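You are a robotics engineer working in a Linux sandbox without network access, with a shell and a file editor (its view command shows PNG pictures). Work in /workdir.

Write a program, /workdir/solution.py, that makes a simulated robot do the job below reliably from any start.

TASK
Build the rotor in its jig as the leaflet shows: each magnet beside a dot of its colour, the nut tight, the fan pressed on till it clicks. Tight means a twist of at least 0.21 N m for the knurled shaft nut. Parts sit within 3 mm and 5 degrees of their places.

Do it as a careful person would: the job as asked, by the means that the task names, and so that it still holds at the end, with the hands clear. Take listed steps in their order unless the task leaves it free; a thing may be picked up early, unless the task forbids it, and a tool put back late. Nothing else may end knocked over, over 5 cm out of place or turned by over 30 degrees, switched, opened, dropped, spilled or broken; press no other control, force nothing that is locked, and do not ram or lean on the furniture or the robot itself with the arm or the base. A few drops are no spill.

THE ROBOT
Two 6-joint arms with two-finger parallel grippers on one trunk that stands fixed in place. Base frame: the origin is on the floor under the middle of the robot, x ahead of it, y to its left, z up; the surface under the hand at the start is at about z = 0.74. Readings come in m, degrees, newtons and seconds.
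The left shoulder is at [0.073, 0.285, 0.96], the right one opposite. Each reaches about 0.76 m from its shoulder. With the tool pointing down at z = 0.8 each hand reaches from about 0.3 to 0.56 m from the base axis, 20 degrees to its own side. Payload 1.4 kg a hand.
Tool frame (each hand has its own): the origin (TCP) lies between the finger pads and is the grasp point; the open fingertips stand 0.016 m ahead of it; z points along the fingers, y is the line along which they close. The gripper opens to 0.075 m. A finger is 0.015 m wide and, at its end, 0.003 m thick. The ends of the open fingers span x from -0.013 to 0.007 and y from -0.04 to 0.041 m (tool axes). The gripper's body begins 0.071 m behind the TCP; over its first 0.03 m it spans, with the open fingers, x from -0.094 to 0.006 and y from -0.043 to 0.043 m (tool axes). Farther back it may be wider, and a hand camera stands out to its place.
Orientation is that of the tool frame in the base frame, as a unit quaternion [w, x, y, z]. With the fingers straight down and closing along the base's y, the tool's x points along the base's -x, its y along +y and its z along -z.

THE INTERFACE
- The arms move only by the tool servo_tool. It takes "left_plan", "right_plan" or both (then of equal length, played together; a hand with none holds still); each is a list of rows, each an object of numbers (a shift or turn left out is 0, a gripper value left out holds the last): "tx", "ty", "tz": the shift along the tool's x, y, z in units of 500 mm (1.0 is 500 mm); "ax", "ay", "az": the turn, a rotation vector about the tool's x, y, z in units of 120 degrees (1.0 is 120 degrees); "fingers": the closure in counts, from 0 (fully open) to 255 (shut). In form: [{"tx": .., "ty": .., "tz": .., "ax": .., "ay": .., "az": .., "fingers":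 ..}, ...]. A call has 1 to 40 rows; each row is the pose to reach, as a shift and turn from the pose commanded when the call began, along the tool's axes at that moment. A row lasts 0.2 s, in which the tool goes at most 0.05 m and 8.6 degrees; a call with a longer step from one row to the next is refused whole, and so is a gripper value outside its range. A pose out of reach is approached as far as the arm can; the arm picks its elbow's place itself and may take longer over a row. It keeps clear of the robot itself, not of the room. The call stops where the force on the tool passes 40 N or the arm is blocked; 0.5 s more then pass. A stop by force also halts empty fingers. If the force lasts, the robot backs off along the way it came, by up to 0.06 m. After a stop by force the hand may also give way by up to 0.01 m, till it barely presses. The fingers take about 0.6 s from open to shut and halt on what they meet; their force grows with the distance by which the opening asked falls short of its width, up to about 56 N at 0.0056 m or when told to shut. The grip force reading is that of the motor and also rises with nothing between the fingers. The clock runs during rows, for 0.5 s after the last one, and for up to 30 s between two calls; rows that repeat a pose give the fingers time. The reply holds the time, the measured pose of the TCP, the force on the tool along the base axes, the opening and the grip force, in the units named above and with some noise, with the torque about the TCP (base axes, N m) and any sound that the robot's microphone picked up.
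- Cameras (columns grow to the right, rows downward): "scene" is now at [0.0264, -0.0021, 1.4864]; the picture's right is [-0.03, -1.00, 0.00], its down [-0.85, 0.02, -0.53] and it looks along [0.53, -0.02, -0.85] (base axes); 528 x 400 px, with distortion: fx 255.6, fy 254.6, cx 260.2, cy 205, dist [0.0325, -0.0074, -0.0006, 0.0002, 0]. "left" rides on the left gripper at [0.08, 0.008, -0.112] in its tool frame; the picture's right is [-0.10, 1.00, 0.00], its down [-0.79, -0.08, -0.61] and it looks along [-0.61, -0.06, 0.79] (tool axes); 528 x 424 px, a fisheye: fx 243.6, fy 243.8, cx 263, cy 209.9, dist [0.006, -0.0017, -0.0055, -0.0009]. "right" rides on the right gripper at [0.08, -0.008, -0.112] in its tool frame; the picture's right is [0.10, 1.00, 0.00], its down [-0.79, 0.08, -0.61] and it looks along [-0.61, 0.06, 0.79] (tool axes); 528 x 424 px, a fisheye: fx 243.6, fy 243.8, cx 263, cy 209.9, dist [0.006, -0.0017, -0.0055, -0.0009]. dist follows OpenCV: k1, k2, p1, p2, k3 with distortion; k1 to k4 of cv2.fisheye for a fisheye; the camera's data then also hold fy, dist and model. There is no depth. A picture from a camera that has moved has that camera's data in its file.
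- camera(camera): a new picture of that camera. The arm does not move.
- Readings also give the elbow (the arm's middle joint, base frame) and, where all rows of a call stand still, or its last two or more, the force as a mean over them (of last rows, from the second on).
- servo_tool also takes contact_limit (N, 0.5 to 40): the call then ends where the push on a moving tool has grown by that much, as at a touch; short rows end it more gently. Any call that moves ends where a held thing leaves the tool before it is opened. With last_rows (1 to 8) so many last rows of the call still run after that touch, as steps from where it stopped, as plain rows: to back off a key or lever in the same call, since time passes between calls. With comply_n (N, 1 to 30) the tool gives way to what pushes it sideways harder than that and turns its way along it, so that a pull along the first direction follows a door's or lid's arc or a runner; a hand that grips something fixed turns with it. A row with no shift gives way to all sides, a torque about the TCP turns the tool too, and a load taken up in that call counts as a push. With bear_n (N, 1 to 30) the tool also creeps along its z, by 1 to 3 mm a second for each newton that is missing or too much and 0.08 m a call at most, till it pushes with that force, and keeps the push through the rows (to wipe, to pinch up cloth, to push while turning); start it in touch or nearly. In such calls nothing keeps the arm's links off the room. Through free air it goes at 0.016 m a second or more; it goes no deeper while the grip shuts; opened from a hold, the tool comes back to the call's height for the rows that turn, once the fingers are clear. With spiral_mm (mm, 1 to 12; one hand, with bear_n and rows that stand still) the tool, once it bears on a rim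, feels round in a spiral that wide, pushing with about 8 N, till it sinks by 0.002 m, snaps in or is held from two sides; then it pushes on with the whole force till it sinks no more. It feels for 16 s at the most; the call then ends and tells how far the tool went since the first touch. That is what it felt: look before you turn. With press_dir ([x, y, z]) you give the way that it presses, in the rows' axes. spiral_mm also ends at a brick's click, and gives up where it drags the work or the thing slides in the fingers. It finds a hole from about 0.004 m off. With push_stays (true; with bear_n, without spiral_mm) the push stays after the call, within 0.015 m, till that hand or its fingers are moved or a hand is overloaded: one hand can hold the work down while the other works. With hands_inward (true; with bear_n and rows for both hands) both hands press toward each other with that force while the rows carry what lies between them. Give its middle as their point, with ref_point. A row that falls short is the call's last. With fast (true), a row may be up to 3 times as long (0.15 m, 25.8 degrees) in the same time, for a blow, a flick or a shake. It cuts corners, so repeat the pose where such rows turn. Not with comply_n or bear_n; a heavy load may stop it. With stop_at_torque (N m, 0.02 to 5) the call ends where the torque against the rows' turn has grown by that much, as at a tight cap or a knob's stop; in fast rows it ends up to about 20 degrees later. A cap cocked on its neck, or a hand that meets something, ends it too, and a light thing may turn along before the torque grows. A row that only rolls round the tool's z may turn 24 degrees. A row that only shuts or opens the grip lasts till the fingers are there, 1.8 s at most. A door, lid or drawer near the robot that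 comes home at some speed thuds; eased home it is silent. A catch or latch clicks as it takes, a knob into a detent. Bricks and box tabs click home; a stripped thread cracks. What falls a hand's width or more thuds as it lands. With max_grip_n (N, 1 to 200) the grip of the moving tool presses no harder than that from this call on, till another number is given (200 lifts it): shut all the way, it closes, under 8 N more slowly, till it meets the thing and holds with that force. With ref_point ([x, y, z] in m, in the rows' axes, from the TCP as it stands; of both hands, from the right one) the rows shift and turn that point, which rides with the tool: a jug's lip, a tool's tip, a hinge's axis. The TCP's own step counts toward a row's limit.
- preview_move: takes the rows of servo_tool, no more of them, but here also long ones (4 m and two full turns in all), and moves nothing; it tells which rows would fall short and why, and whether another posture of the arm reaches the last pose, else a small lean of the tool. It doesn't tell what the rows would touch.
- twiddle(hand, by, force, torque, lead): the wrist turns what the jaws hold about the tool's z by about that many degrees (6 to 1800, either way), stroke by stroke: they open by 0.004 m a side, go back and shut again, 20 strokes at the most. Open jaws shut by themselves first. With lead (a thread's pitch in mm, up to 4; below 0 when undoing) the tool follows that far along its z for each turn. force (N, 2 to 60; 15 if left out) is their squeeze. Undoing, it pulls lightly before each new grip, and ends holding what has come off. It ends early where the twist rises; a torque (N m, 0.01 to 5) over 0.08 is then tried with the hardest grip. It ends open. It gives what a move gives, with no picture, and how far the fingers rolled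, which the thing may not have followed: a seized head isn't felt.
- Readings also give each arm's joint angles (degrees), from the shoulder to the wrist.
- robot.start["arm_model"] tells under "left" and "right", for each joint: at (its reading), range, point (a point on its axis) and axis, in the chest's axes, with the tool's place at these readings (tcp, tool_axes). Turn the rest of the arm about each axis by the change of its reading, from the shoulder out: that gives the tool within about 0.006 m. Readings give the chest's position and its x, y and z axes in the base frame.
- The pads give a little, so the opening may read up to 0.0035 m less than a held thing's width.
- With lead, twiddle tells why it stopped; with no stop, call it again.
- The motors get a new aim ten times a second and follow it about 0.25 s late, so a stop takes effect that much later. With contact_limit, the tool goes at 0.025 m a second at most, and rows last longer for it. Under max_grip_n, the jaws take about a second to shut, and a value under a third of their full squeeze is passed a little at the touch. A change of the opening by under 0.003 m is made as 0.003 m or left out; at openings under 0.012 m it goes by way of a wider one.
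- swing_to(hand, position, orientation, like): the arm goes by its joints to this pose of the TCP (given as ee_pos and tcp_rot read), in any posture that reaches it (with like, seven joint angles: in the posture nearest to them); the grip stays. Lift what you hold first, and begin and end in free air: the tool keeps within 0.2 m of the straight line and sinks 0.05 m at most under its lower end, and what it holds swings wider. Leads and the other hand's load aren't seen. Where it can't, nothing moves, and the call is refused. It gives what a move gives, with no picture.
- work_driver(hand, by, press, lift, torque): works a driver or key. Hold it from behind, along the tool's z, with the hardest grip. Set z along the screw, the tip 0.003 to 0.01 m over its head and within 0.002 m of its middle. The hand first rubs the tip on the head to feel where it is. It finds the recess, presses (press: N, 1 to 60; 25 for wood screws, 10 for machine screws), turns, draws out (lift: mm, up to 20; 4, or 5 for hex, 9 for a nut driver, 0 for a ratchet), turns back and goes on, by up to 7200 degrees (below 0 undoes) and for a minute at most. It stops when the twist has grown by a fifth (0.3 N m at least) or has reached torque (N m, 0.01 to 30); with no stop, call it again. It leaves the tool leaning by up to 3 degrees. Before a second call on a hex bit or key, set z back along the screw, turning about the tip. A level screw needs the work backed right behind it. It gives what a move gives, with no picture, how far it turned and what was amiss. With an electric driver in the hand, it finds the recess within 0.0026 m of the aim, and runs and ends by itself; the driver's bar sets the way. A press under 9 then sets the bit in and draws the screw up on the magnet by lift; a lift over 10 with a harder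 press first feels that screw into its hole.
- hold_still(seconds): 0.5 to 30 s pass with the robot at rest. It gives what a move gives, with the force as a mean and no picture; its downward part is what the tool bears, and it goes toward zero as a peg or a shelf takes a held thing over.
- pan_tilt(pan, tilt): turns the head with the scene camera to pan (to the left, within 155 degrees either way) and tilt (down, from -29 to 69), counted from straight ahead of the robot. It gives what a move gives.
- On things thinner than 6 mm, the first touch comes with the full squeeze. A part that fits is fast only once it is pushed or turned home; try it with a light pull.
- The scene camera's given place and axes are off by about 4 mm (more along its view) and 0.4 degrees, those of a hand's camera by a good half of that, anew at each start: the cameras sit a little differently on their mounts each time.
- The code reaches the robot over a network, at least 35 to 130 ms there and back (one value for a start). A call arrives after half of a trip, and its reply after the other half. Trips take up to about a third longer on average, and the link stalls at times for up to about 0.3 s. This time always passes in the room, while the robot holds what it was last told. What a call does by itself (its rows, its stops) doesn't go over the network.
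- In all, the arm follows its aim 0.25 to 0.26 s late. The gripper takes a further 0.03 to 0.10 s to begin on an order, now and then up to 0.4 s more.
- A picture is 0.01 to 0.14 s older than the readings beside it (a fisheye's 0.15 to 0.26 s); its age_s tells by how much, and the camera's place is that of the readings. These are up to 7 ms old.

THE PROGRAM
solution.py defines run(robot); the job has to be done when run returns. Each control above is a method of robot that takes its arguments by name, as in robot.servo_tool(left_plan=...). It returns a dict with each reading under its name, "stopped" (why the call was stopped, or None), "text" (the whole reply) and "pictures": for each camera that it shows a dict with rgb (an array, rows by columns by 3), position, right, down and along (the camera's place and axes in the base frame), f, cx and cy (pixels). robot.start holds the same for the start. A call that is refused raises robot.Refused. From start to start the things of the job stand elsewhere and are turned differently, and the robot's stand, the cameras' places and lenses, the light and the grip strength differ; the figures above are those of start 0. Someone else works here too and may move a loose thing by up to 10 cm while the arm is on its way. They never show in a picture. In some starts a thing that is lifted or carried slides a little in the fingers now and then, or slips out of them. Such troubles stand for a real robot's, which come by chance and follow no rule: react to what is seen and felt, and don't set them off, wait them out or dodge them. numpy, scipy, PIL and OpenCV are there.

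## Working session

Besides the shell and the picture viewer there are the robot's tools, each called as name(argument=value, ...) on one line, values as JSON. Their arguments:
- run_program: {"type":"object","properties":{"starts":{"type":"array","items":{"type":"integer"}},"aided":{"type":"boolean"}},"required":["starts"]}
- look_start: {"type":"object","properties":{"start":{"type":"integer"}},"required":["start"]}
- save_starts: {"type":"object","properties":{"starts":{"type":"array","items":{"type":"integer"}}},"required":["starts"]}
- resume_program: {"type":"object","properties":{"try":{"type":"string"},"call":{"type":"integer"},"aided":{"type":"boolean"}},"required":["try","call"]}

Start 0 reads:
time: 0.0
left_ee_pos: [0.2746, 0.012, 0.9693]
left_tcp_rot: [0.005, 0.006, 1.0, -0.002]
left_force: [-1.4, -0.4, -0.8]
left_torque: [-0.01, 0.01, -0.02]
left_width: 0.0749
left_gripper_force: 0.1
left_joint angles: [48.3, 25.4, 0.0, 75.7, 78.4, 90.3, 47.6]
left_elbow: [0.1491, 0.1999, 1.1982]
right_ee_pos: [0.3562, -0.2549, 0.9692]
right_tcp_rot: [0.003, -0.004, 1.0, 0.004]
right_force: [-0.7, -0.1, 0.8]
right_torque: [-0.02, -0.01, 0.03]
right_width: 0.0749
right_gripper_force: 0.1
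right_joint angles: [7.5, 15.3, 0.0, 89.6, 74.7, 89.6, 7.0]
right_elbow: [0.149, -0.2879, 1.2149]
chest position: [-0.0001, -0.0, 0.9601]
chest axes: [[1.0, -0.0002, 0.0], [0.0002, 1.0, 0.0], [0.0, 0.0, 1.0]]
head pan, tilt: [-1.7, 57.9]
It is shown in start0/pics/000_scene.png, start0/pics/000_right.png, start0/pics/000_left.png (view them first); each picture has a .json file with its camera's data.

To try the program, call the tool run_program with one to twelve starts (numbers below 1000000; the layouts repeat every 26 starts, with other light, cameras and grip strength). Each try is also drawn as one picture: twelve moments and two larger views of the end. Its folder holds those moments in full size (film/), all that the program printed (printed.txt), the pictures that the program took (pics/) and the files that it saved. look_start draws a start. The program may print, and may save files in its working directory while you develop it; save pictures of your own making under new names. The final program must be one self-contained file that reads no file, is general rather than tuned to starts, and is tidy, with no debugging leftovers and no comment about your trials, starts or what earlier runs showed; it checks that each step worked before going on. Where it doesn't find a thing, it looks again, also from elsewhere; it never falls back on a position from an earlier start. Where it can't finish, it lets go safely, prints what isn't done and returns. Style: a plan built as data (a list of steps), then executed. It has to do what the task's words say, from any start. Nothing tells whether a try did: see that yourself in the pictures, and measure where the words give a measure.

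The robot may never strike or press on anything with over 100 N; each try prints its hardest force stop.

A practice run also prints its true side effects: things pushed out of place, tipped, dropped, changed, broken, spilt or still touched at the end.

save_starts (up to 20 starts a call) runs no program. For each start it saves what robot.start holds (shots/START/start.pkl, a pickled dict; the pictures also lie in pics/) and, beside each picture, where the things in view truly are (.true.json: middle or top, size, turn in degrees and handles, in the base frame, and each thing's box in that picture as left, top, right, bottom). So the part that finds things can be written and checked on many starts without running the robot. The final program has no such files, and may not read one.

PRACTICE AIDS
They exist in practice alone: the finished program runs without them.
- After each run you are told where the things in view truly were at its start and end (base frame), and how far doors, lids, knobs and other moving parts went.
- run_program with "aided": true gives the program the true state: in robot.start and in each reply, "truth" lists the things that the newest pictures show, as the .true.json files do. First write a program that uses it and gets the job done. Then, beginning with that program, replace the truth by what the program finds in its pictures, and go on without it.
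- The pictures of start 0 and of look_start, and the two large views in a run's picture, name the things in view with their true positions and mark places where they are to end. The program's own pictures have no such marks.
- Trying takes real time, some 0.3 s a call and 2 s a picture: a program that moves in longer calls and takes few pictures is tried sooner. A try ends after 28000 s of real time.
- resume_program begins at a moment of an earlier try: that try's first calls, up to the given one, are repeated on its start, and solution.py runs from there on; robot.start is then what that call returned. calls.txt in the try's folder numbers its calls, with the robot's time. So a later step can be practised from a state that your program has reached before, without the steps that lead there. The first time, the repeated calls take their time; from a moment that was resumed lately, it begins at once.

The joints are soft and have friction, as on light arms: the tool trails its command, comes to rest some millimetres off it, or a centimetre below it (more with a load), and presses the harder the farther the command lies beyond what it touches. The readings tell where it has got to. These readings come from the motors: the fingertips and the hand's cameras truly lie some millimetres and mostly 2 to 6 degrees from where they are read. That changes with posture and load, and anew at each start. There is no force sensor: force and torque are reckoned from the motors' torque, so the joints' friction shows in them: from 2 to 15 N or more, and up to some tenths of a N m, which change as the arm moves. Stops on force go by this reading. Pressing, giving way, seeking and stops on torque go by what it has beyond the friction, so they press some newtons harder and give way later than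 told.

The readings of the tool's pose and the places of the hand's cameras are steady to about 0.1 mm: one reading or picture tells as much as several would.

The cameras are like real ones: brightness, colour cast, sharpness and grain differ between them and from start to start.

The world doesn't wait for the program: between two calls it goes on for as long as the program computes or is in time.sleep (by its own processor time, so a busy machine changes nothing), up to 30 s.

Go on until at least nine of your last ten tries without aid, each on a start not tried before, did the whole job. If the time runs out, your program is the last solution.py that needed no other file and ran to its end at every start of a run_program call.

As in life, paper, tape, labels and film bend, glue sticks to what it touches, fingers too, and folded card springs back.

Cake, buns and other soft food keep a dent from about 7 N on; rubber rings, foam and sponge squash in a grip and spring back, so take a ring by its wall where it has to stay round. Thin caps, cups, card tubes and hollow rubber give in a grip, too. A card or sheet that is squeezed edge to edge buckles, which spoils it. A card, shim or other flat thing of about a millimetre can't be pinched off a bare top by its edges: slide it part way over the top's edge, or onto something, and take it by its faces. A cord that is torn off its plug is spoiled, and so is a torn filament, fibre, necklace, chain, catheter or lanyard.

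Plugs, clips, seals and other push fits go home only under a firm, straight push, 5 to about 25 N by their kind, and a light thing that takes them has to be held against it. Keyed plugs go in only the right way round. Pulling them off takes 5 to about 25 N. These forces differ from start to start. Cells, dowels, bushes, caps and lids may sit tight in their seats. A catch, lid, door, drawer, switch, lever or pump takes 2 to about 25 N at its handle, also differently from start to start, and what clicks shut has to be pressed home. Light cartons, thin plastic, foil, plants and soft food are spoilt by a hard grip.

```bash
cd /workdir; ls -laR . | head -50; cat start0/pics/*.json; nproc; free -g; python3 -c "import cv2, scipy, numpy; print(cv2.__version__, scipy.__version__, numpy.__version__)"
```

```text
.:
total 16
drwxr-xr-x  4 agent agent 4096 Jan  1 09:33 .
drwxr-xr-x 22 root  root  4096 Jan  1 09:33 ..
drwxr-xr-x  2 agent agent 4096 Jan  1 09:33 pics
drwxr-xr-x  3 agent agent 4096 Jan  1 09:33 start0

./pics:
total 8
drwxr-xr-x 2 agent agent 4096 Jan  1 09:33 .
drwxr-xr-x 4 agent agent 4096 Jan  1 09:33 ..

./start0:
total 12
drwxr-xr-x 3 agent agent 4096 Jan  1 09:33 .
drwxr-xr-x 4 agent agent 4096 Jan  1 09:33 ..
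drwxr-xr-x 2 agent agent 4096 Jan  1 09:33 pics

./start0/pics:
total 924
drwxr-xr-x 2 agent agent   4096 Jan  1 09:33 .
drwxr-xr-x 3 agent agent   4096 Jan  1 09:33 ..
-rw-r--r-- 1 agent agent    277 Jan  1  1970 000_left.json
-rw-r--r-- 1 agent agent 313202 Jan  1  1970 000_left.png
-rw-r--r-- 1 agent agent    275 Jan  1  1970 000_right.json
-rw-r--r-- 1 agent agent 337608 Jan  1  1970 000_right.png
-rw-r--r-- 1 agent agent    278 Jan  1  1970 000_scene.json
-rw-r--r-- 1 agent agent 266619 Jan  1  1970 000_scene.png
{"position": [0.1939, 0.0208, 1.0802], "right": [0.1085, 0.9941, -0.0012], "down": [0.7798, -0.0843, 0.6202], "along": [0.6165, -0.0683, -0.7844], "f": 243.6, "cx": 263.0, "cy": 209.9, "fy": 243.8, "dist": [0.006, -0.0017, -0.0055, -0.0009], "model": "fisheye", "age_s": 0.195}{"position": [0.2761, -0.264, 1.0812], "right": [-0.1065, 0.9943, 0.0069], "down": [0.7829, 0.0796, 0.6171], "along": [0.6129, 0.0712, -0.7869], "f": 243.6, "cx": 263.0, "cy": 209.9, "fy": 243.8, "dist": [0.006, -0.0017, -0.0055, -0.0009], "model": "fisheye", "age_s": 0.203}{"position": [0.0264, -0.0021, 1.4864], "right": [-0.0291, -0.9996, 0.0], "down": [-0.8469, 0.0247, -0.5312], "along": [0.5309, -0.0155, -0.8473], "f": 255.6, "cx": 260.2, "cy": 205.0, "fy": 254.6, "dist": [0.0325, -0.0074, -0.0006, 0.0002, 0], "model": "radial", "age_s": 0.02}2
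               total        used        free      shared  buff/cache   available
Mem:               3           0           3           0           0           3
Swap:              0           0           0
4.12.0 1.16.1 2.3.5
```

View /workdir/start0/pics/000_scene.png

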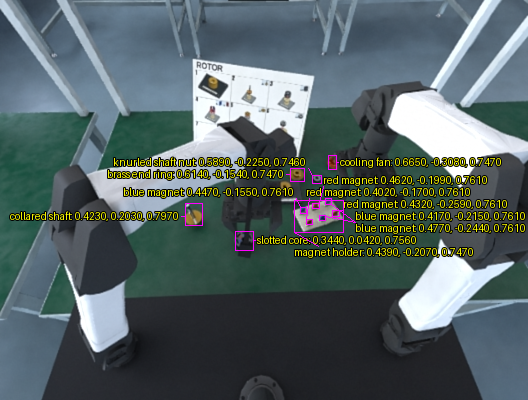

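View /workdir/start0/pics/000_right.png

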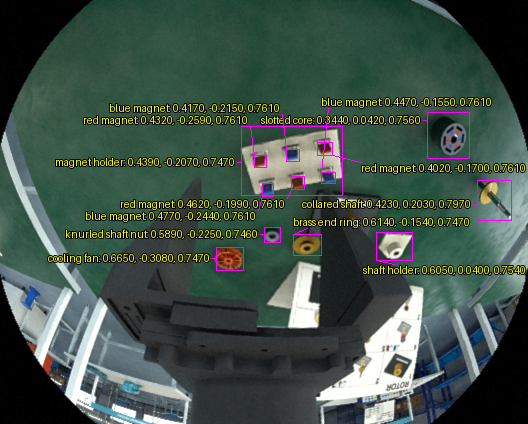

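View /workdir/start0/pics/000_left.png

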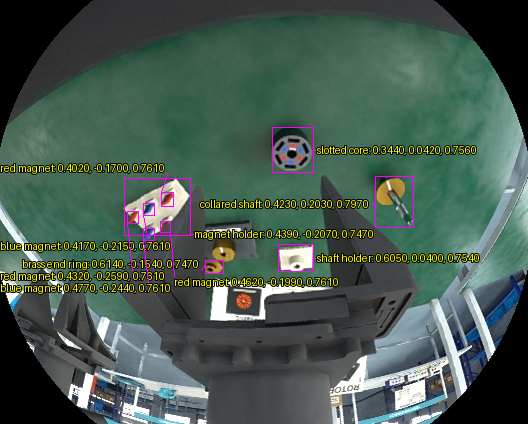

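save_starts(starts=[0,1,2,3,4,5,6,7,8,9,10,11,12])

```text
shots/0: start.pkl, pics/000_scene.true.json, pics/000_right.true.json, pics/000_left.true.json
shots/1: start.pkl, pics/000_scene.true.json, pics/000_right.true.json, pics/000_left.true.json
shots/2: start.pkl, pics/000_scene.true.json, pics/000_right.true.json, pics/000_left.true.json
shots/3: start.pkl, pics/000_scene.true.json, pics/000_right.true.json, pics/000_left.true.json
shots/4: start.pkl, pics/000_scene.true.json, pics/000_right.true.json, pics/000_left.true.json
shots/5: start.pkl, pics/000_scene.true.json, pics/000_right.true.json, pics/000_left.true.json
shots/6: start.pkl, pics/000_scene.true.json, pics/000_right.true.json, pics/000_left.true.json
shots/7: start.pkl, pics/000_scene.true.json, pics/000_right.true.json, pics/000_left.true.json
shots/8: start.pkl, pics/000_scene.true.json, pics/000_right.true.json, pics/000_left.true.json
shots/9: start.pkl, pics/000_scene.true.json, pics/000_right.true.json, pics/000_left.true.json
shots/10: start.pkl, pics/000_scene.true.json, pics/000_right.true.json, pics/000_left.true.json
shots/11: start.pkl, pics/000_scene.true.json, pics/000_right.true.json, pics/000_left.true.json
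shots/12: start.pkl, pics/000_scene.true.json, pics/000_right.true.json, pics/000_left.true.json
```

look_start(start=1)

```text
time: 0.0
left_ee_pos: [0.2725, 0.0351, 0.9962]
left_tcp_rot: [0.005, 0.004, 1.0, -0.001]
left_force: [-0.2, -0.7, 0.5]
left_torque: [0.0, 0.0, 0.0]
left_width: 0.075
left_gripper_force: 0.0
left_joint angles: [46.1, 21.6, 0.0, 75.0, 83.0, 90.3, 45.6]
left_elbow: [0.1409, 0.216, 1.2059]
right_ee_pos: [0.3208, -0.2307, 0.9926]
right_tcp_rot: [0.003, -0.004, 1.0, 0.004]
right_force: [-1.0, -0.5, -0.6]
right_torque: [-0.02, 0.0, -0.04]
right_width: 0.075
right_gripper_force: 0.0
right_joint angles: [12.7, 8.6, 0.0, 92.4, 78.6, 89.6, 12.3]
right_elbow: [0.118, -0.2869, 1.2211]
chest position: [0.0002, 0.0002, 0.9602]
chest axes: [[1.0, -0.0002, 0.0], [0.0002, 1.0, 0.0], [0.0, 0.0, 1.0]]
head pan, tilt: [-7.5, 53.6]
pictures: runs/002_start1/pics/000_scene.png, runs/002_start1/pics/000_right.png, runs/002_start1/pics/000_left.png
```

```bash
cd /workdir; cat shots/0/pics/000_right.true.json; echo; ls shots/0/pics; python3 -c "
import pickle
d=pickle.load(open('shots/0/start.pkl','rb'))
for k,v in d.items():
    if k=='pictures':
        for c,p in v.items(): print(c,{a:(b if a!='rgb' else b.shape) for a,b in p.items()})
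    else: print(k,repr(v))
"
```

```text
{"time_s": 0.0, "things": [{"name": "collared shaft", "centre": [0.423, 0.203, 0.797], "size": [0.054, 0.054, 0.114], "yaw": -64.0, "tilt": 0, "foot_top_z": [0.74, 0.854], "box": [477, 180, 511, 220]}, {"name": "slotted core", "centre": [0.344, 0.042, 0.756], "size": [0.056, 0.056, 0.032], "yaw": -101.0, "tilt": 0, "foot_top_z": [0.74, 0.772], "box": [427, 112, 469, 158]}, {"name": "brass end ring", "centre": [0.614, -0.154, 0.747], "size": [0.054, 0.054, 0.013], "yaw": -115.0, "tilt": 0, "foot_top_z": [0.74, 0.753], "box": [293, 234, 321, 255]}, {"name": "red magnet", "centre": [0.402, -0.17, 0.761], "size": [0.016, 0.005, 0.032], "yaw": -71.0, "tilt": 0, "foot_top_z": [0.745, 0.777], "box": [317, 142, 332, 155]}, {"name": "blue magnet", "centre": [0.417, -0.215, 0.761], "size": [0.016, 0.005, 0.032], "yaw": -71.0, "tilt": 0, "foot_top_z": [0.745, 0.777], "box": [286, 149, 299, 161]}, {"name": "red magnet", "centre": [0.432, -0.259, 0.761], "size": [0.016, 0.005, 0.032], "yaw": -71.0, "tilt": 0, "foot_top_z": [0.745, 0.777], "box": [254, 155, 266, 167]}, {"name": "blue magnet", "centre": [0.447, -0.155, 0.761], "size": [0.016, 0.005, 0.032], "yaw": -71.0, "tilt": 0, "foot_top_z": [0.745, 0.777], "box": [321, 172, 335, 183]}, {"name": "red magnet", "centre": [0.462, -0.199, 0.761], "size": [0.016, 0.005, 0.032], "yaw": -71.0, "tilt": 0, "foot_top_z": [0.745, 0.777], "box": [291, 176, 304, 189]}, {"name": "blue magnet", "centre": [0.477, -0.244, 0.761], "size": [0.016, 0.005, 0.032], "yaw": -71.0, "tilt": 0, "foot_top_z": [0.745, 0.777], "box": [262, 183, 273, 196]}, {"name": "knurled shaft nut", "centre": [0.589, -0.225, 0.746], "size": [0.028, 0.028, 0.012], "yaw": 67.0, "tilt": 0, "foot_top_z": [0.74, 0.752], "box": [264, 227,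 280, 242]}, {"name": "cooling fan", "centre": [0.665, -0.308, 0.747], "size": [0.054, 0.054, 0.015], "yaw": -167.0, "tilt": 0, "foot_top_z": [0.74, 0.755], "box": [216, 247, 243, 270]}, {"name": "magnet holder", "centre": [0.439, -0.207, 0.747], "size": [0.144, 0.084, 0.015], "yaw": -71.0, "tilt": 0, "foot_top_z": [0.74, 0.755], "box": [241, 126, 342, 195]}, {"name": "shaft holder", "centre": [0.605, 0.04, 0.754], "size": [0.07, 0.07, 0.028], "yaw": -90.0, "tilt": 0, "foot_top_z": [0.74, 0.768], "box": [376, 232, 412, 260]}]}
000_left.json
000_left.png
000_left.true.json
000_right.json
000_right.png
000_right.true.json
000_scene.json
000_scene.png
000_scene.true.json
stopped None
text 'time: 0.0\nleft_ee_pos: [0.2746, 0.012, 0.9693]\nleft_tcp_rot: [0.005, 0.006, 1.0, -0.002]\nleft_force: [-1.4, -0.4, -0.8]\nleft_torque: [-0.01, 0.01, -0.02]\nleft_width: 0.0749\nleft_gripper_force: 0.1\nleft_joint angles: [48.3, 25.4, 0.0, 75.7, 78.4, 90.3, 47.6]\nleft_elbow: [0.1491, 0.1999, 1.1982]\nright_ee_pos: [0.3562, -0.2549, 0.9692]\nright_tcp_rot: [0.003, -0.004, 1.0, 0.004]\nright_force: [-0.7, -0.1, 0.8]\nright_torque: [-0.02, -0.01, 0.03]\nright_width: 0.0749\nright_gripper_force: 0.1\nright_joint angles: [7.5, 15.3, 0.0, 89.6, 74.7, 89.6, 7.0]\nright_elbow: [0.149, -0.2879, 1.2149]\nchest position: [-0.0001, -0.0, 0.9601]\nchest axes: [[1.0, -0.0002, 0.0], [0.0002, 1.0, 0.0], [0.0, 0.0, 1.0]]\nhead pan, tilt: [-1.7, 57.9]'
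time 0.0
left_ee_pos [0.2746, 0.012, 0.9693]
left_tcp_rot [0.005, 0.006, 1.0, -0.002]
left_force [-1.4, -0.4, -0.8]
left_torque [-0.01, 0.01, -0.02]
left_width 0.0749
left_gripper_force 0.1
left_joint angles [48.3, 25.4, 0.0, 75.7, 78.4, 90.3, 47.6]
left_elbow [0.1491, 0.1999, 1.1982]
right_ee_pos [0.3562, -0.2549, 0.9692]
right_tcp_rot [0.003, -0.004, 1.0, 0.004]
right_force [-0.7, -0.1, 0.8]
right_torque [-0.02, -0.01, 0.03]
right_width 0.0749
right_gripper_force 0.1
right_joint angles [7.5, 15.3, 0.0, 89.6, 74.7, 89.6, 7.0]
right_elbow [0.149, -0.2879, 1.2149]
chest position [-0.0001, -0.0, 0.9601]
chest axes [[1.0, -0.0002, 0.0], [0.0002, 1.0, 0.0], [0.0, 0.0, 1.0]]
head pan, tilt [-1.7, 57.9]
scene {'position': array([ 0.0264, -0.0021,  1.4864]), 'right': array([-0.0291, -0.9996,  0.    ]), 'down': array([-0.8469,  0.0247, -0.5312]), 'along': array([ 0.5309, -0.0155, -0.8473]), 'f': 255.6, 'cx': 260.2, 'cy': 205.0, 'fy': 254.6, 'dist': array([ 0.0325, -0.0074, -0.0006,  0.0002,  0.    ]), 'model': 'radial', 'age_s': 0.02, 'rgb': (400, 528, 3)}
right {'position': array([ 0.2761, -0.264 ,  1.0812]), 'right': array([-0.1065,  0.9943,  0.0069]), 'down': array([0.7829, 0.0796, 0.6171]), 'along': array([ 0.6129,  0.0712, -0.7869]), 'f': 243.6, 'cx': 263.0, 'cy': 209.9, 'fy': 243.8, 'dist': array([ 0.006 , -0.0017, -0.0055, -0.0009]), 'model': 'fisheye', 'age_s': 0.203, 'rgb': (424, 528, 3)}
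left {'position': array([0.1939, 0.0208, 1.0802]), 'right': array([ 0.1085,  0.9941, -0.0012]), 'down': array([ 0.7798, -0.0843,  0.6202]), 'along': array([ 0.6165, -0.0683, -0.7844]), 'f': 243.6, 'cx': 263.0, 'cy': 209.9, 'fy': 243.8, 'dist': array([ 0.006 , -0.0017, -0.0055, -0.0009]), 'model': 'fisheye', 'age_s': 0.195, 'rgb': (424, 528, 3)}
arm_model {'left': {'at': [48.29, 25.43, 0.0, 75.68, 78.37, 90.33, 47.63], 'range': [[-148.0, 173.0], [-88.0, 118.0], [0.0, 0.0], [2.0, 175.0], [-88.0, 88.0], [2.0, 178.0], [-118.0, 118.0]], 'point': [[0.06, 0.3, -0.0409], [0.0733, 0.2851, 0.0], [0.0733, 0.2851, 0.0], [0.1487, 0.2004, 0.2384], [0.3164, 0.0123, 0.2501], [0.3431, -0.0176, 0.1764], [0.3172, 0.0117, 0.1408]], 'axis': [[0.0, 0.0, -1.0], [0.7465, 0.6654, 0.0], [0.0, 0.0, 0.0], [0.7465, 0.6654, 0.0], [0.7465, 0.6654, 0.0], [0.6654, -0.7465, 0.009], [-0.0103, 0.0029, 0.9999]], 'slides': [False, False, False, False, False, False, False], 'tcp': [0.2746, 0.0119, 0.0093], 'tool_axes': [[-0.9999, 0.0114, -0.0104], [0.0114, 0.9999, -0.0028], [0.0103, -0.0029, -0.9999]]}, 'right': {'at': [7.47, 15.27, 0.0, 89.6, 74.75, 89.63, 6.96], 'range': [[-148.0, 173.0], [-88.0, 118.0], [0.0, 0.0], [2.0, 175.0], [-88.0, 88.0], [2.0, 178.0], [-118.0, 118.0]], 'point': [[0.06, -0.3, -0.0409], [0.0798, -0.2974, 0.0], [0.0798, -0.2974, 0.0], [0.1488, -0.2883, 0.2547], [0.3988, -0.2555, 0.2498], [0.4385, -0.2504, 0.1761], [0.3995, -0.2553, 0.1405]], 'axis': [[0.0, 0.0, 1.0], [-0.13, 0.9915, 0.0], [0.0, 0.0, 0.0], [-0.13, 0.9915, 0.0], [-0.13, 0.9915, 0.0], [-0.9915, -0.13, -0.0067], [0.0058, 0.0073, -1.0]], 'slides': [False, False, False, False, False, False, False], 'tcp': [0.3563, -0.2547, 0.0093], 'tool_axes': [[-0.9999, -0.0089, -0.0059], [-0.0089, 0.9999, 0.0072], [0.0058, 0.0073, -1.0]]}}
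```

View /workdir/runs/002_start1/pics/000_scene.png

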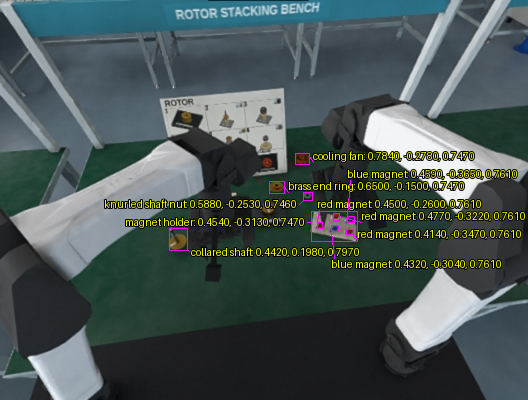

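save_starts(starts=[13,14,15,16,17,18,19,20,21,22,23,24,25])

```text
shots/13: start.pkl, pics/000_scene.true.json, pics/000_right.true.json, pics/000_left.true.json
shots/14: start.pkl, pics/000_scene.true.json, pics/000_right.true.json, pics/000_left.true.json
shots/15: start.pkl, pics/000_scene.true.json, pics/000_right.true.json, pics/000_left.true.json
shots/16: start.pkl, pics/000_scene.true.json, pics/000_right.true.json, pics/000_left.true.json
shots/17: start.pkl, pics/000_scene.true.json, pics/000_right.true.json, pics/000_left.true.json
shots/18: start.pkl, pics/000_scene.true.json, pics/000_right.true.json, pics/000_left.true.json
shots/19: start.pkl, pics/000_scene.true.json, pics/000_right.true.json, pics/000_left.true.json
shots/20: start.pkl, pics/000_scene.true.json, pics/000_right.true.json, pics/000_left.true.json
shots/21: start.pkl, pics/000_scene.true.json, pics/000_right.true.json, pics/000_left.true.json
shots/22: start.pkl, pics/000_scene.true.json, pics/000_right.true.json, pics/000_left.true.json
shots/23: start.pkl, pics/000_scene.true.json, pics/000_right.true.json, pics/000_left.true.json
shots/24: start.pkl, pics/000_scene.true.json, pics/000_right.true.json, pics/000_left.true.json
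shots/25: start.pkl, pics/000_scene.true.json, pics/000_right.true.json, pics/000_left.true.json
```

```bash
cd /workdir; cat > tab.py <<'E'
import json,glob,pickle
for s in range(26):
    T={}
    for c in ['scene','right','left']:
        for t in json.load(open(f'shots/{s}/pics/000_{c}.true.json'))['things']:
            T.setdefault((t['name'],tuple(t['centre'])),[t,''])[1]+=c[0]
    d=pickle.load(open(f'shots/{s}/start.pkl','rb'))
    print('start',s,d['left_ee_pos'],d['right_ee_pos'],d['head pan, tilt'], d['chest position'])
    for (n,c),(t,cs) in sorted(T.items()):
        if 'magnet'==n.split()[-1]: continue
        print('   ',n,c,t['size'],t['yaw'],t['foot_top_z'],cs,{k:v for k,v in t.items() if k not in('name','centre','size','yaw','tilt','foot_top_z','box')})
E
python3 tab.py
```

```text
start 0 [0.2746, 0.012, 0.9693] [0.3562, -0.2549, 0.9692] [-1.7, 57.9] [-0.0001, -0.0, 0.9601]
    brass end ring (0.614, -0.154, 0.747) [0.054, 0.054, 0.013] -115.0 [0.74, 0.753] srl {}
    collared shaft (0.423, 0.203, 0.797) [0.054, 0.054, 0.114] -64.0 [0.74, 0.854] srl {}
    cooling fan (0.665, -0.308, 0.747) [0.054, 0.054, 0.015] -167.0 [0.74, 0.755] srl {}
    knurled shaft nut (0.589, -0.225, 0.746) [0.028, 0.028, 0.012] 67.0 [0.74, 0.752] srl {}
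    magnet holder (0.439, -0.207, 0.747) [0.144, 0.084, 0.015] -71.0 [0.74, 0.755] srl {}
    shaft holder (0.605, 0.04, 0.754) [0.07, 0.07, 0.028] -90.0 [0.74, 0.768] srl {}
    slotted core (0.344, 0.042, 0.756) [0.056, 0.056, 0.032] -101.0 [0.74, 0.772] srl {}
start 1 [0.2725, 0.0351, 0.9962] [0.3208, -0.2307, 0.9926] [-7.5, 53.6] [0.0002, 0.0002, 0.9602]
    brass end ring (0.65, -0.15, 0.747) [0.054, 0.054, 0.013] 98.0 [0.74, 0.753] srl {}
    collared shaft (0.442, 0.198, 0.797) [0.054, 0.054, 0.114] -151.0 [0.74, 0.854] srl {}
    cooling fan (0.784, -0.278, 0.747) [0.054, 0.054, 0.015] 12.0 [0.74, 0.755] srl {}
    knurled shaft nut (0.588, -0.253, 0.746) [0.028, 0.028, 0.012] 127.0 [0.74, 0.752] srl {}
    magnet holder (0.454, -0.313, 0.747) [0.144, 0.084, 0.015] -112.0 [0.74, 0.755] srl {}
    shaft holder (0.605, 0.04, 0.754) [0.07, 0.07, 0.028] -90.0 [0.74, 0.768] srl {}
    slotted core (0.498, 0.067, 0.756) [0.056, 0.056, 0.032] -99.0 [0.74, 0.772] srl {}
start 2 [0.289, 0.171, 1.0204] [0.3169, -0.1094, 0.9691] [2.7, 56.6] [-0.0, 0.0, 0.9602]
    brass end ring (0.43, 0.221, 0.747) [0.054, 0.054, 0.013] 126.0 [0.74, 0.753] srl {}
    collared shaft (0.395, 0.127, 0.797) [0.054, 0.054, 0.114] -50.0 [0.74, 0.854] srl {}
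    cooling fan (0.673, -0.16, 0.747) [0.054, 0.054, 0.015] -2.0 [0.74, 0.755] srl {}
    knurled shaft nut (0.619, -0.086, 0.746) [0.028, 0.028, 0.012] 108.0 [0.74, 0.752] srl {}
    magnet holder (0.454, -0.022, 0.747) [0.144, 0.084, 0.015] -55.0 [0.74, 0.755] srl {}
    shaft holder (0.605, 0.24, 0.754) [0.07, 0.07, 0.028] -90.0 [0.74, 0.768] srl {}
    slotted core (0.647, 0.039, 0.756) [0.056, 0.056, 0.032] -154.0 [0.74, 0.772] srl {}
start 3 [0.3185, 0.102, 0.9693] [0.2498, -0.4715, 0.968] [0.2, 57.6] [-0.0001, 0.0, 0.9601]
    brass end ring (0.457, 0.223, 0.747) [0.054, 0.054, 0.013] -119.0 [0.74, 0.753] srl {}
    collared shaft (0.44, 0.122, 0.797) [0.054, 0.054, 0.114] 103.0 [0.74, 0.854] srl {}
    cooling fan (0.711, -0.23, 0.747) [0.054, 0.054, 0.015] -125.0 [0.74, 0.755] srl {}
    knurled shaft nut (0.6, -0.118, 0.746) [0.028, 0.028, 0.012] 76.0 [0.74, 0.752] srl {}
    magnet holder (0.45, -0.121, 0.747) [0.144, 0.084, 0.015] -86.0 [0.74, 0.755] srl {}
    shaft holder (0.605, 0.19, 0.754) [0.07, 0.07, 0.028] -90.0 [0.74, 0.768] srl {}
    slotted core (0.43, 0.009, 0.756) [0.056, 0.056, 0.032] 153.0 [0.74, 0.772] srl {}
start 4 [0.2855, 0.1742, 1.0276] [0.3075, -0.1313, 0.9977] [12.1, 55.9] [-0.0001, 0.0001, 0.9598]
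    brass end ring (0.489, 0.452, 0.747) [0.054, 0.054, 0.013] 142.0 [0.74, 0.753] srl {}
    collared shaft (0.659, 0.132, 0.797) [0.054, 0.054, 0.114] 21.0 [0.74, 0.854] srl {}
    cooling fan (0.655, -0.088, 0.747) [0.054, 0.054, 0.015] -38.0 [0.74, 0.755] srl {}
    knurled shaft nut (0.685, 0.014, 0.746) [0.028, 0.028, 0.012] 22.0 [0.74, 0.752] srl {}
    magnet holder (0.495, -0.102, 0.747) [0.144, 0.084, 0.015] -90.0 [0.74, 0.755] srl {}
    shaft holder (0.605, 0.24, 0.754) [0.07, 0.07, 0.028] -90.0 [0.74, 0.768] srl {}
    slotted core (0.387, 0.075, 0.756) [0.056, 0.056, 0.032] 97.0 [0.74, 0.772] srl {}
start 5 [0.272, -0.0268, 0.9702] [0.2639, -0.294, 0.969] [-9.6, 52.6] [0.0001, 0.0, 0.96]
    brass end ring (0.482, 0.043, 0.747) [0.054, 0.054, 0.013] -167.0 [0.74, 0.753] srl {}
    collared shaft (0.643, -0.242, 0.797) [0.054, 0.054, 0.114] -162.0 [0.74, 0.854] srl {}
    cooling fan (0.685, -0.36, 0.747) [0.054, 0.054, 0.015] 24.0 [0.74, 0.755] srl {}
    knurled shaft nut (0.662, -0.109, 0.746) [0.028, 0.028, 0.012] -147.0 [0.74, 0.752] srl {}
    magnet holder (0.503, -0.326, 0.747) [0.144, 0.084, 0.015] -95.0 [0.74, 0.755] srl {}
    shaft holder (0.605, 0.04, 0.754) [0.07, 0.07, 0.028] -90.0 [0.74, 0.768] srl {}
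    slotted core (0.447, -0.16, 0.756) [0.056, 0.056, 0.032] 141.0 [0.74, 0.772] srl {}
start 6 [0.2517, 0.4728, 0.9671] [0.3087, -0.1269, 1.011] [8.9, 56.5] [0.0001, -0.0001, 0.9599]
    brass end ring (0.465, 0.276, 0.747) [0.054, 0.054, 0.013] 83.0 [0.74, 0.753] srl {}
    collared shaft (0.436, 0.118, 0.797) [0.054, 0.054, 0.114] -36.0 [0.74, 0.854] srl {}
    cooling fan (0.647, -0.15, 0.747) [0.054, 0.054, 0.015] 35.0 [0.74, 0.755] srl {}
    knurled shaft nut (0.625, -0.064, 0.746) [0.028, 0.028, 0.012] -44.0 [0.74, 0.752] srl {}
    magnet holder (0.459, -0.036, 0.747) [0.144, 0.084, 0.015] -58.0 [0.74, 0.755] srl {}
    slotted core (0.615, 0.381, 0.756) [0.056, 0.056, 0.032] 30.0 [0.74, 0.772] srl {}
start 7 [0.3085, 0.1306, 0.9689] [0.2708, -0.445, 0.9675] [30.2, 51.5] [-0.0001, 0.0001, 0.96]
    brass end ring (0.511, 0.432, 0.747) [0.054, 0.054, 0.013] -93.0 [0.74, 0.753] srl {}
    collared shaft (0.344, 0.137, 0.797) [0.054, 0.054, 0.114] -103.0 [0.74, 0.854] srl {}
    cooling fan (0.656, -0.08, 0.747) [0.054, 0.054, 0.015] 173.0 [0.74, 0.755] srl {}
    knurled shaft nut (0.667, 0.012, 0.746) [0.028, 0.028, 0.012] -144.0 [0.74, 0.752] srl {}
    magnet holder (0.491, -0.104, 0.747) [0.144, 0.084, 0.015] -72.0 [0.74, 0.755] srl {}
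    shaft holder (0.655, 0.24, 0.754) [0.07, 0.07, 0.028] -90.0 [0.74, 0.768] srl {}
    slotted core (0.413, 0.029, 0.756) [0.056, 0.056, 0.032] 6.0 [0.74, 0.772] srl {}
start 8 [0.2753, 0.0135, 0.9693] [0.2998, -0.2582, 1.0333] [-8.1, 57.5] [0.0002, -0.0001, 0.9601]
    brass end ring (0.346, -0.009, 0.747) [0.054, 0.054, 0.013] -119.0 [0.74, 0.753] srl {}
    collared shaft (0.605, -0.061, 0.797) [0.054, 0.054, 0.114] 102.0 [0.74, 0.854] srl {}
    cooling fan (0.57, -0.265, 0.747) [0.054, 0.054, 0.015] -171.0 [0.74, 0.755] srl {}
    knurled shaft nut (0.569, -0.174, 0.746) [0.028, 0.028, 0.012] -63.0 [0.74, 0.752] srl {}
    magnet holder (0.347, -0.163, 0.747) [0.144, 0.084, 0.015] -58.0 [0.74, 0.755] srl {}
    shaft holder (0.555, 0.04, 0.754) [0.07, 0.07, 0.028] -90.0 [0.74, 0.768] srl {}
    slotted core (0.458, 0.056, 0.756) [0.056, 0.056, 0.032] 60.0 [0.74, 0.772] srl {}
start 9 [0.3168, 0.1063, 0.9694] [0.2361, -0.4862, 0.995] [-0.8, 57.3] [0.0, -0.0001, 0.9599]
    brass end ring (0.643, 0.009, 0.747) [0.054, 0.054, 0.013] -53.0 [0.74, 0.753] srl {}
    collared shaft (0.519, 0.345, 0.797) [0.054, 0.054, 0.114] -77.0 [0.74, 0.854] srl {}
    cooling fan (0.57, -0.314, 0.747) [0.054, 0.054, 0.015] 54.0 [0.74, 0.755] srl {}
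    knurled shaft nut (0.51, -0.173, 0.746) [0.028, 0.028, 0.012] -123.0 [0.74, 0.752] srl {}
    magnet holder (0.423, -0.176, 0.747) [0.144, 0.084, 0.015] -84.0 [0.74, 0.755] srl {}
    shaft holder (0.605, 0.14, 0.754) [0.07, 0.07, 0.028] -90.0 [0.74, 0.768] srl {}
    slotted core (0.424, 0.107, 0.756) [0.056, 0.056, 0.032] -126.0 [0.74, 0.772] srl {}
start 10 [0.2783, 0.1879, 1.029] [0.2738, -0.4367, 1.0101] [19.6, 59.6] [0.0001, -0.0, 0.9599]
    brass end ring (0.421, 0.278, 0.747) [0.054, 0.054, 0.013] 170.0 [0.74, 0.753] srl {}
    collared shaft (0.45, 0.163, 0.797) [0.054, 0.054, 0.114] 122.0 [0.74, 0.854] srl {}
    cooling fan (0.649, -0.064, 0.747) [0.054, 0.054, 0.015] 180.0 [0.74, 0.755] srl {}
    knurled shaft nut (0.602, 0.024, 0.746) [0.028, 0.028, 0.012] -42.0 [0.74, 0.752] srl {}
    magnet holder (0.476, -0.051, 0.747) [0.144, 0.084, 0.015] -60.0 [0.74, 0.755] srl {}
    slotted core (0.568, 0.435, 0.756) [0.056, 0.056, 0.032] -13.0 [0.74, 0.772] srl {}
start 11 [0.2291, 0.2754, 0.807] [0.2705, -0.4474, 0.9684] [7.7, 52.5] [0.0002, -0.0, 0.9599]
    brass end ring (0.539, 0.395, 0.747) [0.054, 0.054, 0.013] -18.0 [0.74, 0.753] srl {}
    collared shaft (0.333, 0.143, 0.797) [0.054, 0.054, 0.114] -141.0 [0.74, 0.854] srl {}
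    cooling fan (0.601, -0.099, 0.747) [0.054, 0.054, 0.015] 5.0 [0.74, 0.755] srl {}
    knurled shaft nut (0.573, 0.034, 0.746) [0.028, 0.028, 0.012] -93.0 [0.74, 0.752] srl {}
    magnet holder (0.433, -0.103, 0.747) [0.144, 0.084, 0.015] -73.0 [0.74, 0.755] srl {}
    shaft holder (0.555, 0.24, 0.754) [0.07, 0.07, 0.028] -90.0 [0.74, 0.768] srl {}
    slotted core (0.598, 0.102, 0.756) [0.056, 0.056, 0.032] -64.0 [0.74, 0.772] srl {}
start 12 [0.2995, 0.1479, 1.0075] [0.3029, -0.1406, 0.9693] [11.1, 56.4] [-0.0, -0.0, 0.9602]
    brass end ring (0.409, 0.107, 0.747) [0.054, 0.054, 0.013] -157.0 [0.74, 0.753] srl {}
    collared shaft (0.458, 0.229, 0.797) [0.054, 0.054, 0.114] 162.0 [0.74, 0.854] srl {}
    cooling fan (0.656, -0.177, 0.747) [0.054, 0.054, 0.015] 172.0 [0.74, 0.755] srl {}
    knurled shaft nut (0.633, -0.065, 0.746) [0.028, 0.028, 0.012] 47.0 [0.74, 0.752] srl {}
    magnet holder (0.51, -0.087, 0.747) [0.144, 0.084, 0.015] -126.0 [0.74, 0.755] srl {}
    shaft holder (0.605, 0.24, 0.754) [0.07, 0.07, 0.028] -90.0 [0.74, 0.768] srl {}
    slotted core (0.484, 0.396, 0.756) [0.056, 0.056, 0.032] 159.0 [0.74, 0.772] srl {}
start 13 [0.2671, 0.0556, 0.9961] [0.2847, -0.175, 1.0062] [16.5, 66.5] [0.0001, -0.0001, 0.96]
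    brass end ring (0.408, 0.067, 0.747) [0.054, 0.054, 0.013] -162.0 [0.74, 0.753] srl {}
    collared shaft (0.657, -0.08, 0.797) [0.054, 0.054, 0.114] 97.0 [0.74, 0.854] srl {}
    cooling fan (0.654, -0.225, 0.747) [0.054, 0.054, 0.015] 28.0 [0.74, 0.755] srl {}
    knurled shaft nut (0.587, -0.117, 0.746) [0.028, 0.028, 0.012] 19.0 [0.74, 0.752] srl {}
    magnet holder (0.468, -0.152, 0.747) [0.144, 0.084, 0.015] -66.0 [0.74, 0.755] srl {}
    shaft holder (0.605, 0.14, 0.754) [0.07, 0.07, 0.028] -90.0 [0.74, 0.768] srl {}
    slotted core (0.521, 0.259, 0.756) [0.056, 0.056, 0.032] 20.0 [0.74, 0.772] srl {}
start 14 [0.2619, 0.084, 1.0235] [0.3403, -0.2008, 0.9693] [-2.3, 59.9] [-0.0, 0.0, 0.96]
    brass end ring (0.486, 0.178, 0.747) [0.054, 0.054, 0.013] 172.0 [0.74, 0.753] srl {}
    collared shaft (0.442, 0.261, 0.797) [0.054, 0.054, 0.114] 165.0 [0.74, 0.854] srl {}
    cooling fan (0.529, -0.232, 0.747) [0.054, 0.054, 0.015] 121.0 [0.74, 0.755] srl {}
    knurled shaft nut (0.598, -0.115, 0.746) [0.028, 0.028, 0.012] -171.0 [0.74, 0.752] srl {}
    magnet holder (0.388, -0.132, 0.747) [0.144, 0.084, 0.015] -87.0 [0.74, 0.755] srl {}
    slotted core (0.387, 0.159, 0.756) [0.056, 0.056, 0.032] 140.0 [0.74, 0.772] srl {}
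start 15 [0.3044, 0.138, 0.9694] [0.3089, -0.1334, 0.9697] [-2.7, 57.3] [0.0001, 0.0001, 0.9599]
    brass end ring (0.408, 0.235, 0.747) [0.054, 0.054, 0.013] -22.0 [0.74, 0.753] srl {}
    collared shaft (0.503, 0.24, 0.797) [0.054, 0.054, 0.114] -69.0 [0.74, 0.854] srl {}
    cooling fan (0.631, -0.317, 0.747) [0.054, 0.054, 0.015] -48.0 [0.74, 0.755] srl {}
    knurled shaft nut (0.632, -0.142, 0.746) [0.028, 0.028, 0.012] -175.0 [0.74, 0.752] srl {}
    magnet holder (0.416, -0.106, 0.747) [0.144, 0.084, 0.015] -84.0 [0.74, 0.755] srl {}
    shaft holder (0.605, 0.14, 0.754) [0.07, 0.07, 0.028] -90.0 [0.74, 0.768] srl {}
    slotted core (0.453, 0.15, 0.756) [0.056, 0.056, 0.032] -13.0 [0.74, 0.772] srl {}
start 16 [0.2708, 0.046, 0.9689] [0.2224, -0.5037, 0.9685] [-3.4, 57.4] [0.0001, 0.0002, 0.9601]
    brass end ring (0.452, 0.068, 0.747) [0.054, 0.054, 0.013] -72.0 [0.74, 0.753] srl {}
    collared shaft (0.591, 0.272, 0.797) [0.054, 0.054, 0.114] 2.0 [0.74, 0.854] srl {}
    cooling fan (0.649, -0.275, 0.747) [0.054, 0.054, 0.015] 6.0 [0.74, 0.755] srl {}
    knurled shaft nut (0.721, -0.096, 0.746) [0.028, 0.028, 0.012] 56.0 [0.74, 0.752] srl {}
    magnet holder (0.464, -0.259, 0.747) [0.144, 0.084, 0.015] -83.0 [0.74, 0.755] srl {}
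    shaft holder (0.605, 0.04, 0.754) [0.07, 0.07, 0.028] -90.0 [0.74, 0.768] srl {}
    slotted core (0.363, -0.08, 0.756) [0.056, 0.056, 0.032] 60.0 [0.74, 0.772] srl {}
start 17 [0.2639, 0.0751, 0.9969] [0.3355, -0.2081, 0.9694] [0.9, 59.3] [0.0001, -0.0001, 0.9599]
    brass end ring (0.617, 0.292, 0.747) [0.054, 0.054, 0.013] 139.0 [0.74, 0.753] srl {}
    collared shaft (0.338, 0.176, 0.797) [0.054, 0.054, 0.114] -56.0 [0.74, 0.854] srl {}
    cooling fan (0.556, -0.122, 0.747) [0.054, 0.054, 0.015] 69.0 [0.74, 0.755] srl {}
    knurled shaft nut (0.64, -0.102, 0.746) [0.028, 0.028, 0.012] 60.0 [0.74, 0.752] srl {}
    magnet holder (0.437, -0.196, 0.747) [0.144, 0.084, 0.015] -71.0 [0.74, 0.755] srl {}
    shaft holder (0.605, 0.14, 0.754) [0.07, 0.07, 0.028] -90.0 [0.74, 0.768] srl {}
    slotted core (0.436, -0.02, 0.756) [0.056, 0.056, 0.032] 26.0 [0.74, 0.772] srl {}
start 18 [0.2888, 0.1683, 0.9954] [0.3171, -0.1047, 0.9695] [12.5, 58.1] [-0.0, -0.0001, 0.9603]
    brass end ring (0.329, 0.188, 0.747) [0.054, 0.054, 0.013] -15.0 [0.74, 0.753] srl {}
    collared shaft (0.478, 0.069, 0.797) [0.054, 0.054, 0.114] 164.0 [0.74, 0.854] srl {}
    cooling fan (0.612, -0.027, 0.747) [0.054, 0.054, 0.015] -14.0 [0.74, 0.755] srl {}
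    knurled shaft nut (0.692, 0.022, 0.746) [0.028, 0.028, 0.012] 146.0 [0.74, 0.752] srl {}
    magnet holder (0.446, -0.066, 0.747) [0.144, 0.084, 0.015] -115.0 [0.74, 0.755] srl {}
    shaft holder (0.655, 0.24, 0.754) [0.07, 0.07, 0.028] -90.0 [0.74, 0.768] srl {}
    slotted core (0.434, 0.18, 0.756) [0.056, 0.056, 0.032] 143.0 [0.74, 0.772] srl {}
start 19 [0.3142, 0.1122, 0.9696] [0.3173, -0.109, 0.9693] [8.8, 56.4] [-0.0002, -0.0001, 0.9601]
    brass end ring (0.531, 0.135, 0.747) [0.054, 0.054, 0.013] -137.0 [0.74, 0.753] srl {}
    collared shaft (0.399, 0.33, 0.797) [0.054, 0.054, 0.114] 135.0 [0.74, 0.854] srl {}
    cooling fan (0.627, -0.149, 0.747) [0.054, 0.054, 0.015] -27.0 [0.74, 0.755] srl {}
    knurled shaft nut (0.706, -0.1, 0.746) [0.028, 0.028, 0.012] -26.0 [0.74, 0.752] srl {}
    magnet holder (0.424, -0.106, 0.747) [0.144, 0.084, 0.015] -93.0 [0.74, 0.755] srl {}
    shaft holder (0.655, 0.14, 0.754) [0.07, 0.07, 0.028] -90.0 [0.74, 0.768] srl {}
    slotted core (0.704, 0.017, 0.756) [0.056, 0.056, 0.032] -34.0 [0.74, 0.772] srl {}
start 20 [0.2737, 0.0254, 0.9692] [0.3227, -0.2682, 0.969] [-7.0, 58.2] [0.0001, -0.0001, 0.96]
    brass end ring (0.34, 0.052, 0.747) [0.054, 0.054, 0.013] 4.0 [0.74, 0.753] srl {}
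    collared shaft (0.573, 0.154, 0.797) [0.054, 0.054, 0.114] 127.0 [0.74, 0.854] srl {}
    cooling fan (0.661, -0.254, 0.747) [0.054, 0.054, 0.015] -131.0 [0.74, 0.755] srl {}
    knurled shaft nut (0.623, -0.159, 0.746) [0.028, 0.028, 0.012] -2.0 [0.74, 0.752] srl {}
    magnet holder (0.521, -0.261, 0.747) [0.144, 0.084, 0.015] -85.0 [0.74, 0.755] srl {}
    shaft holder (0.605, 0.04, 0.754) [0.07, 0.07, 0.028] -90.0 [0.74, 0.768] srl {}
    slotted core (0.443, 0.037, 0.756) [0.056, 0.056, 0.032] -81.0 [0.74, 0.772] srl {}
start 21 [0.3424, 0.1966, 0.9694] [0.3104, -0.1243, 0.9694] [10.3, 60.5] [0.0002, -0.0001, 0.9599]
    brass end ring (0.521, 0.345, 0.747) [0.054, 0.054, 0.013] -72.0 [0.74, 0.753] srl {}
    collared shaft (0.37, 0.159, 0.797) [0.054, 0.054, 0.114] -155.0 [0.74, 0.854] srl {}
    cooling fan (0.553, -0.195, 0.747) [0.054, 0.054, 0.015] -52.0 [0.74, 0.755] srl {}
    knurled shaft nut (0.596, 0.09, 0.746) [0.028, 0.028, 0.012] 175.0 [0.74, 0.752] srl {}
    magnet holder (0.355, -0.023, 0.747) [0.144, 0.084, 0.015] -96.0 [0.74, 0.755] srl {}
    shaft holder (0.555, 0.24, 0.754) [0.07, 0.07, 0.028] -90.0 [0.74, 0.768] srl {}
    slotted core (0.597, -0.066, 0.756) [0.056, 0.056, 0.032] -137.0 [0.74, 0.772] srl {}
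start 22 [0.2711, 0.0424, 0.9694] [0.3552, -0.2294, 0.9692] [-5.5, 59.6] [0.0003, -0.0, 0.9598]
    brass end ring (0.439, 0.258, 0.747) [0.054, 0.054, 0.013] -23.0 [0.74, 0.753] srl {}
    collared shaft (0.317, 0.12, 0.797) [0.054, 0.054, 0.114] 102.0 [0.74, 0.854] srl {}
    cooling fan (0.62, -0.312, 0.747) [0.054, 0.054, 0.015] -145.0 [0.74, 0.755] srl {}
    knurled shaft nut (0.56, -0.213, 0.746) [0.028, 0.028, 0.012] -88.0 [0.74, 0.752] srl {}
    magnet holder (0.45, -0.197, 0.747) [0.144, 0.084, 0.015] -93.0 [0.74, 0.755] srl {}
    shaft holder (0.605, 0.14, 0.754) [0.07, 0.07, 0.028] -90.0 [0.74, 0.768] srl {}
    slotted core (0.416, -0.014, 0.756) [0.056, 0.056, 0.032] -96.0 [0.74, 0.772] srl {}
start 23 [0.2715, 0.4459, 0.998] [0.2472, -0.4733, 0.996] [4.2, 51.3] [-0.0001, -0.0, 0.9601]
    brass end ring (0.427, 0.075, 0.747) [0.054, 0.054, 0.013] -18.0 [0.74, 0.753] srl {}
    collared shaft (0.483, 0.225, 0.797) [0.054, 0.054, 0.114] -161.0 [0.74, 0.854] srl {}
    cooling fan (0.631, -0.099, 0.747) [0.054, 0.054, 0.015] 59.0 [0.74, 0.755] srl {}
    knurled shaft nut (0.671, 0.022, 0.746) [0.028, 0.028, 0.012] 67.0 [0.74, 0.752] srl {}
    slotted core (0.488, 0.314, 0.756) [0.056, 0.056, 0.032] -3.0 [0.74, 0.772] srl {}
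start 24 [0.3201, 0.0957, 0.9697] [0.3641, -0.2491, 0.9693] [-1.2, 53.1] [-0.0, 0.0001, 0.9602]
    brass end ring (0.564, 0.236, 0.747) [0.054, 0.054, 0.013] 128.0 [0.74, 0.753] srl {}
    collared shaft (0.631, -0.041, 0.797) [0.054, 0.054, 0.114] 177.0 [0.74, 0.854] srl {}
    cooling fan (0.577, -0.241, 0.747) [0.054, 0.054, 0.015] 76.0 [0.74, 0.755] srl {}
    knurled shaft nut (0.614, -0.129, 0.746) [0.028, 0.028, 0.012] 44.0 [0.74, 0.752] srl {}
    magnet holder (0.422, -0.189, 0.747) [0.144, 0.084, 0.015] -54.0 [0.74, 0.755] srl {}
    shaft holder (0.605, 0.04, 0.754) [0.07, 0.07, 0.028] -90.0 [0.74, 0.768] srl {}
    slotted core (0.441, 0.01, 0.756) [0.056, 0.056, 0.032] 148.0 [0.74, 0.772] srl {}
start 25 [0.343, 0.1985, 0.969] [0.3215, -0.0965, 0.9693] [9.3, 56.6] [0.0002, 0.0, 0.96]
    brass end ring (0.517, 0.33, 0.747) [0.054, 0.054, 0.013] -63.0 [0.74, 0.753] srl {}
    collared shaft (0.653, 0.086, 0.797) [0.054, 0.054, 0.114] 154.0 [0.74, 0.854] srl {}
    cooling fan (0.652, -0.07, 0.747) [0.054, 0.054, 0.015] 63.0 [0.74, 0.755] srl {}
    knurled shaft nut (0.633, 0.013, 0.746) [0.028, 0.028, 0.012] 113.0 [0.74, 0.752] srl {}
    magnet holder (0.379, -0.042, 0.747) [0.144, 0.084, 0.015] -73.0 [0.74, 0.755] srl {}
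    shaft holder (0.605, 0.19, 0.754) [0.07, 0.07, 0.028] -90.0 [0.74, 0.768] srl {}
    slotted core (0.48, 0.18, 0.756) [0.056, 0.056, 0.032] -80.0 [0.74, 0.772] srl {}
```

```bash
cd /workdir; mkdir -p v; python3 -c "
import cv2,numpy as np
for c in ['scene','left','right']:
    ims=[cv2.imread(f'shots/{s}/pics/000_{c}.png') for s in range(12)]
    cv2.imwrite(f'v/{c}.png',np.vstack([np.hstack(ims[i*3:i*3+3]) for i in range(4)]))
"
```

```text
(no output)
```

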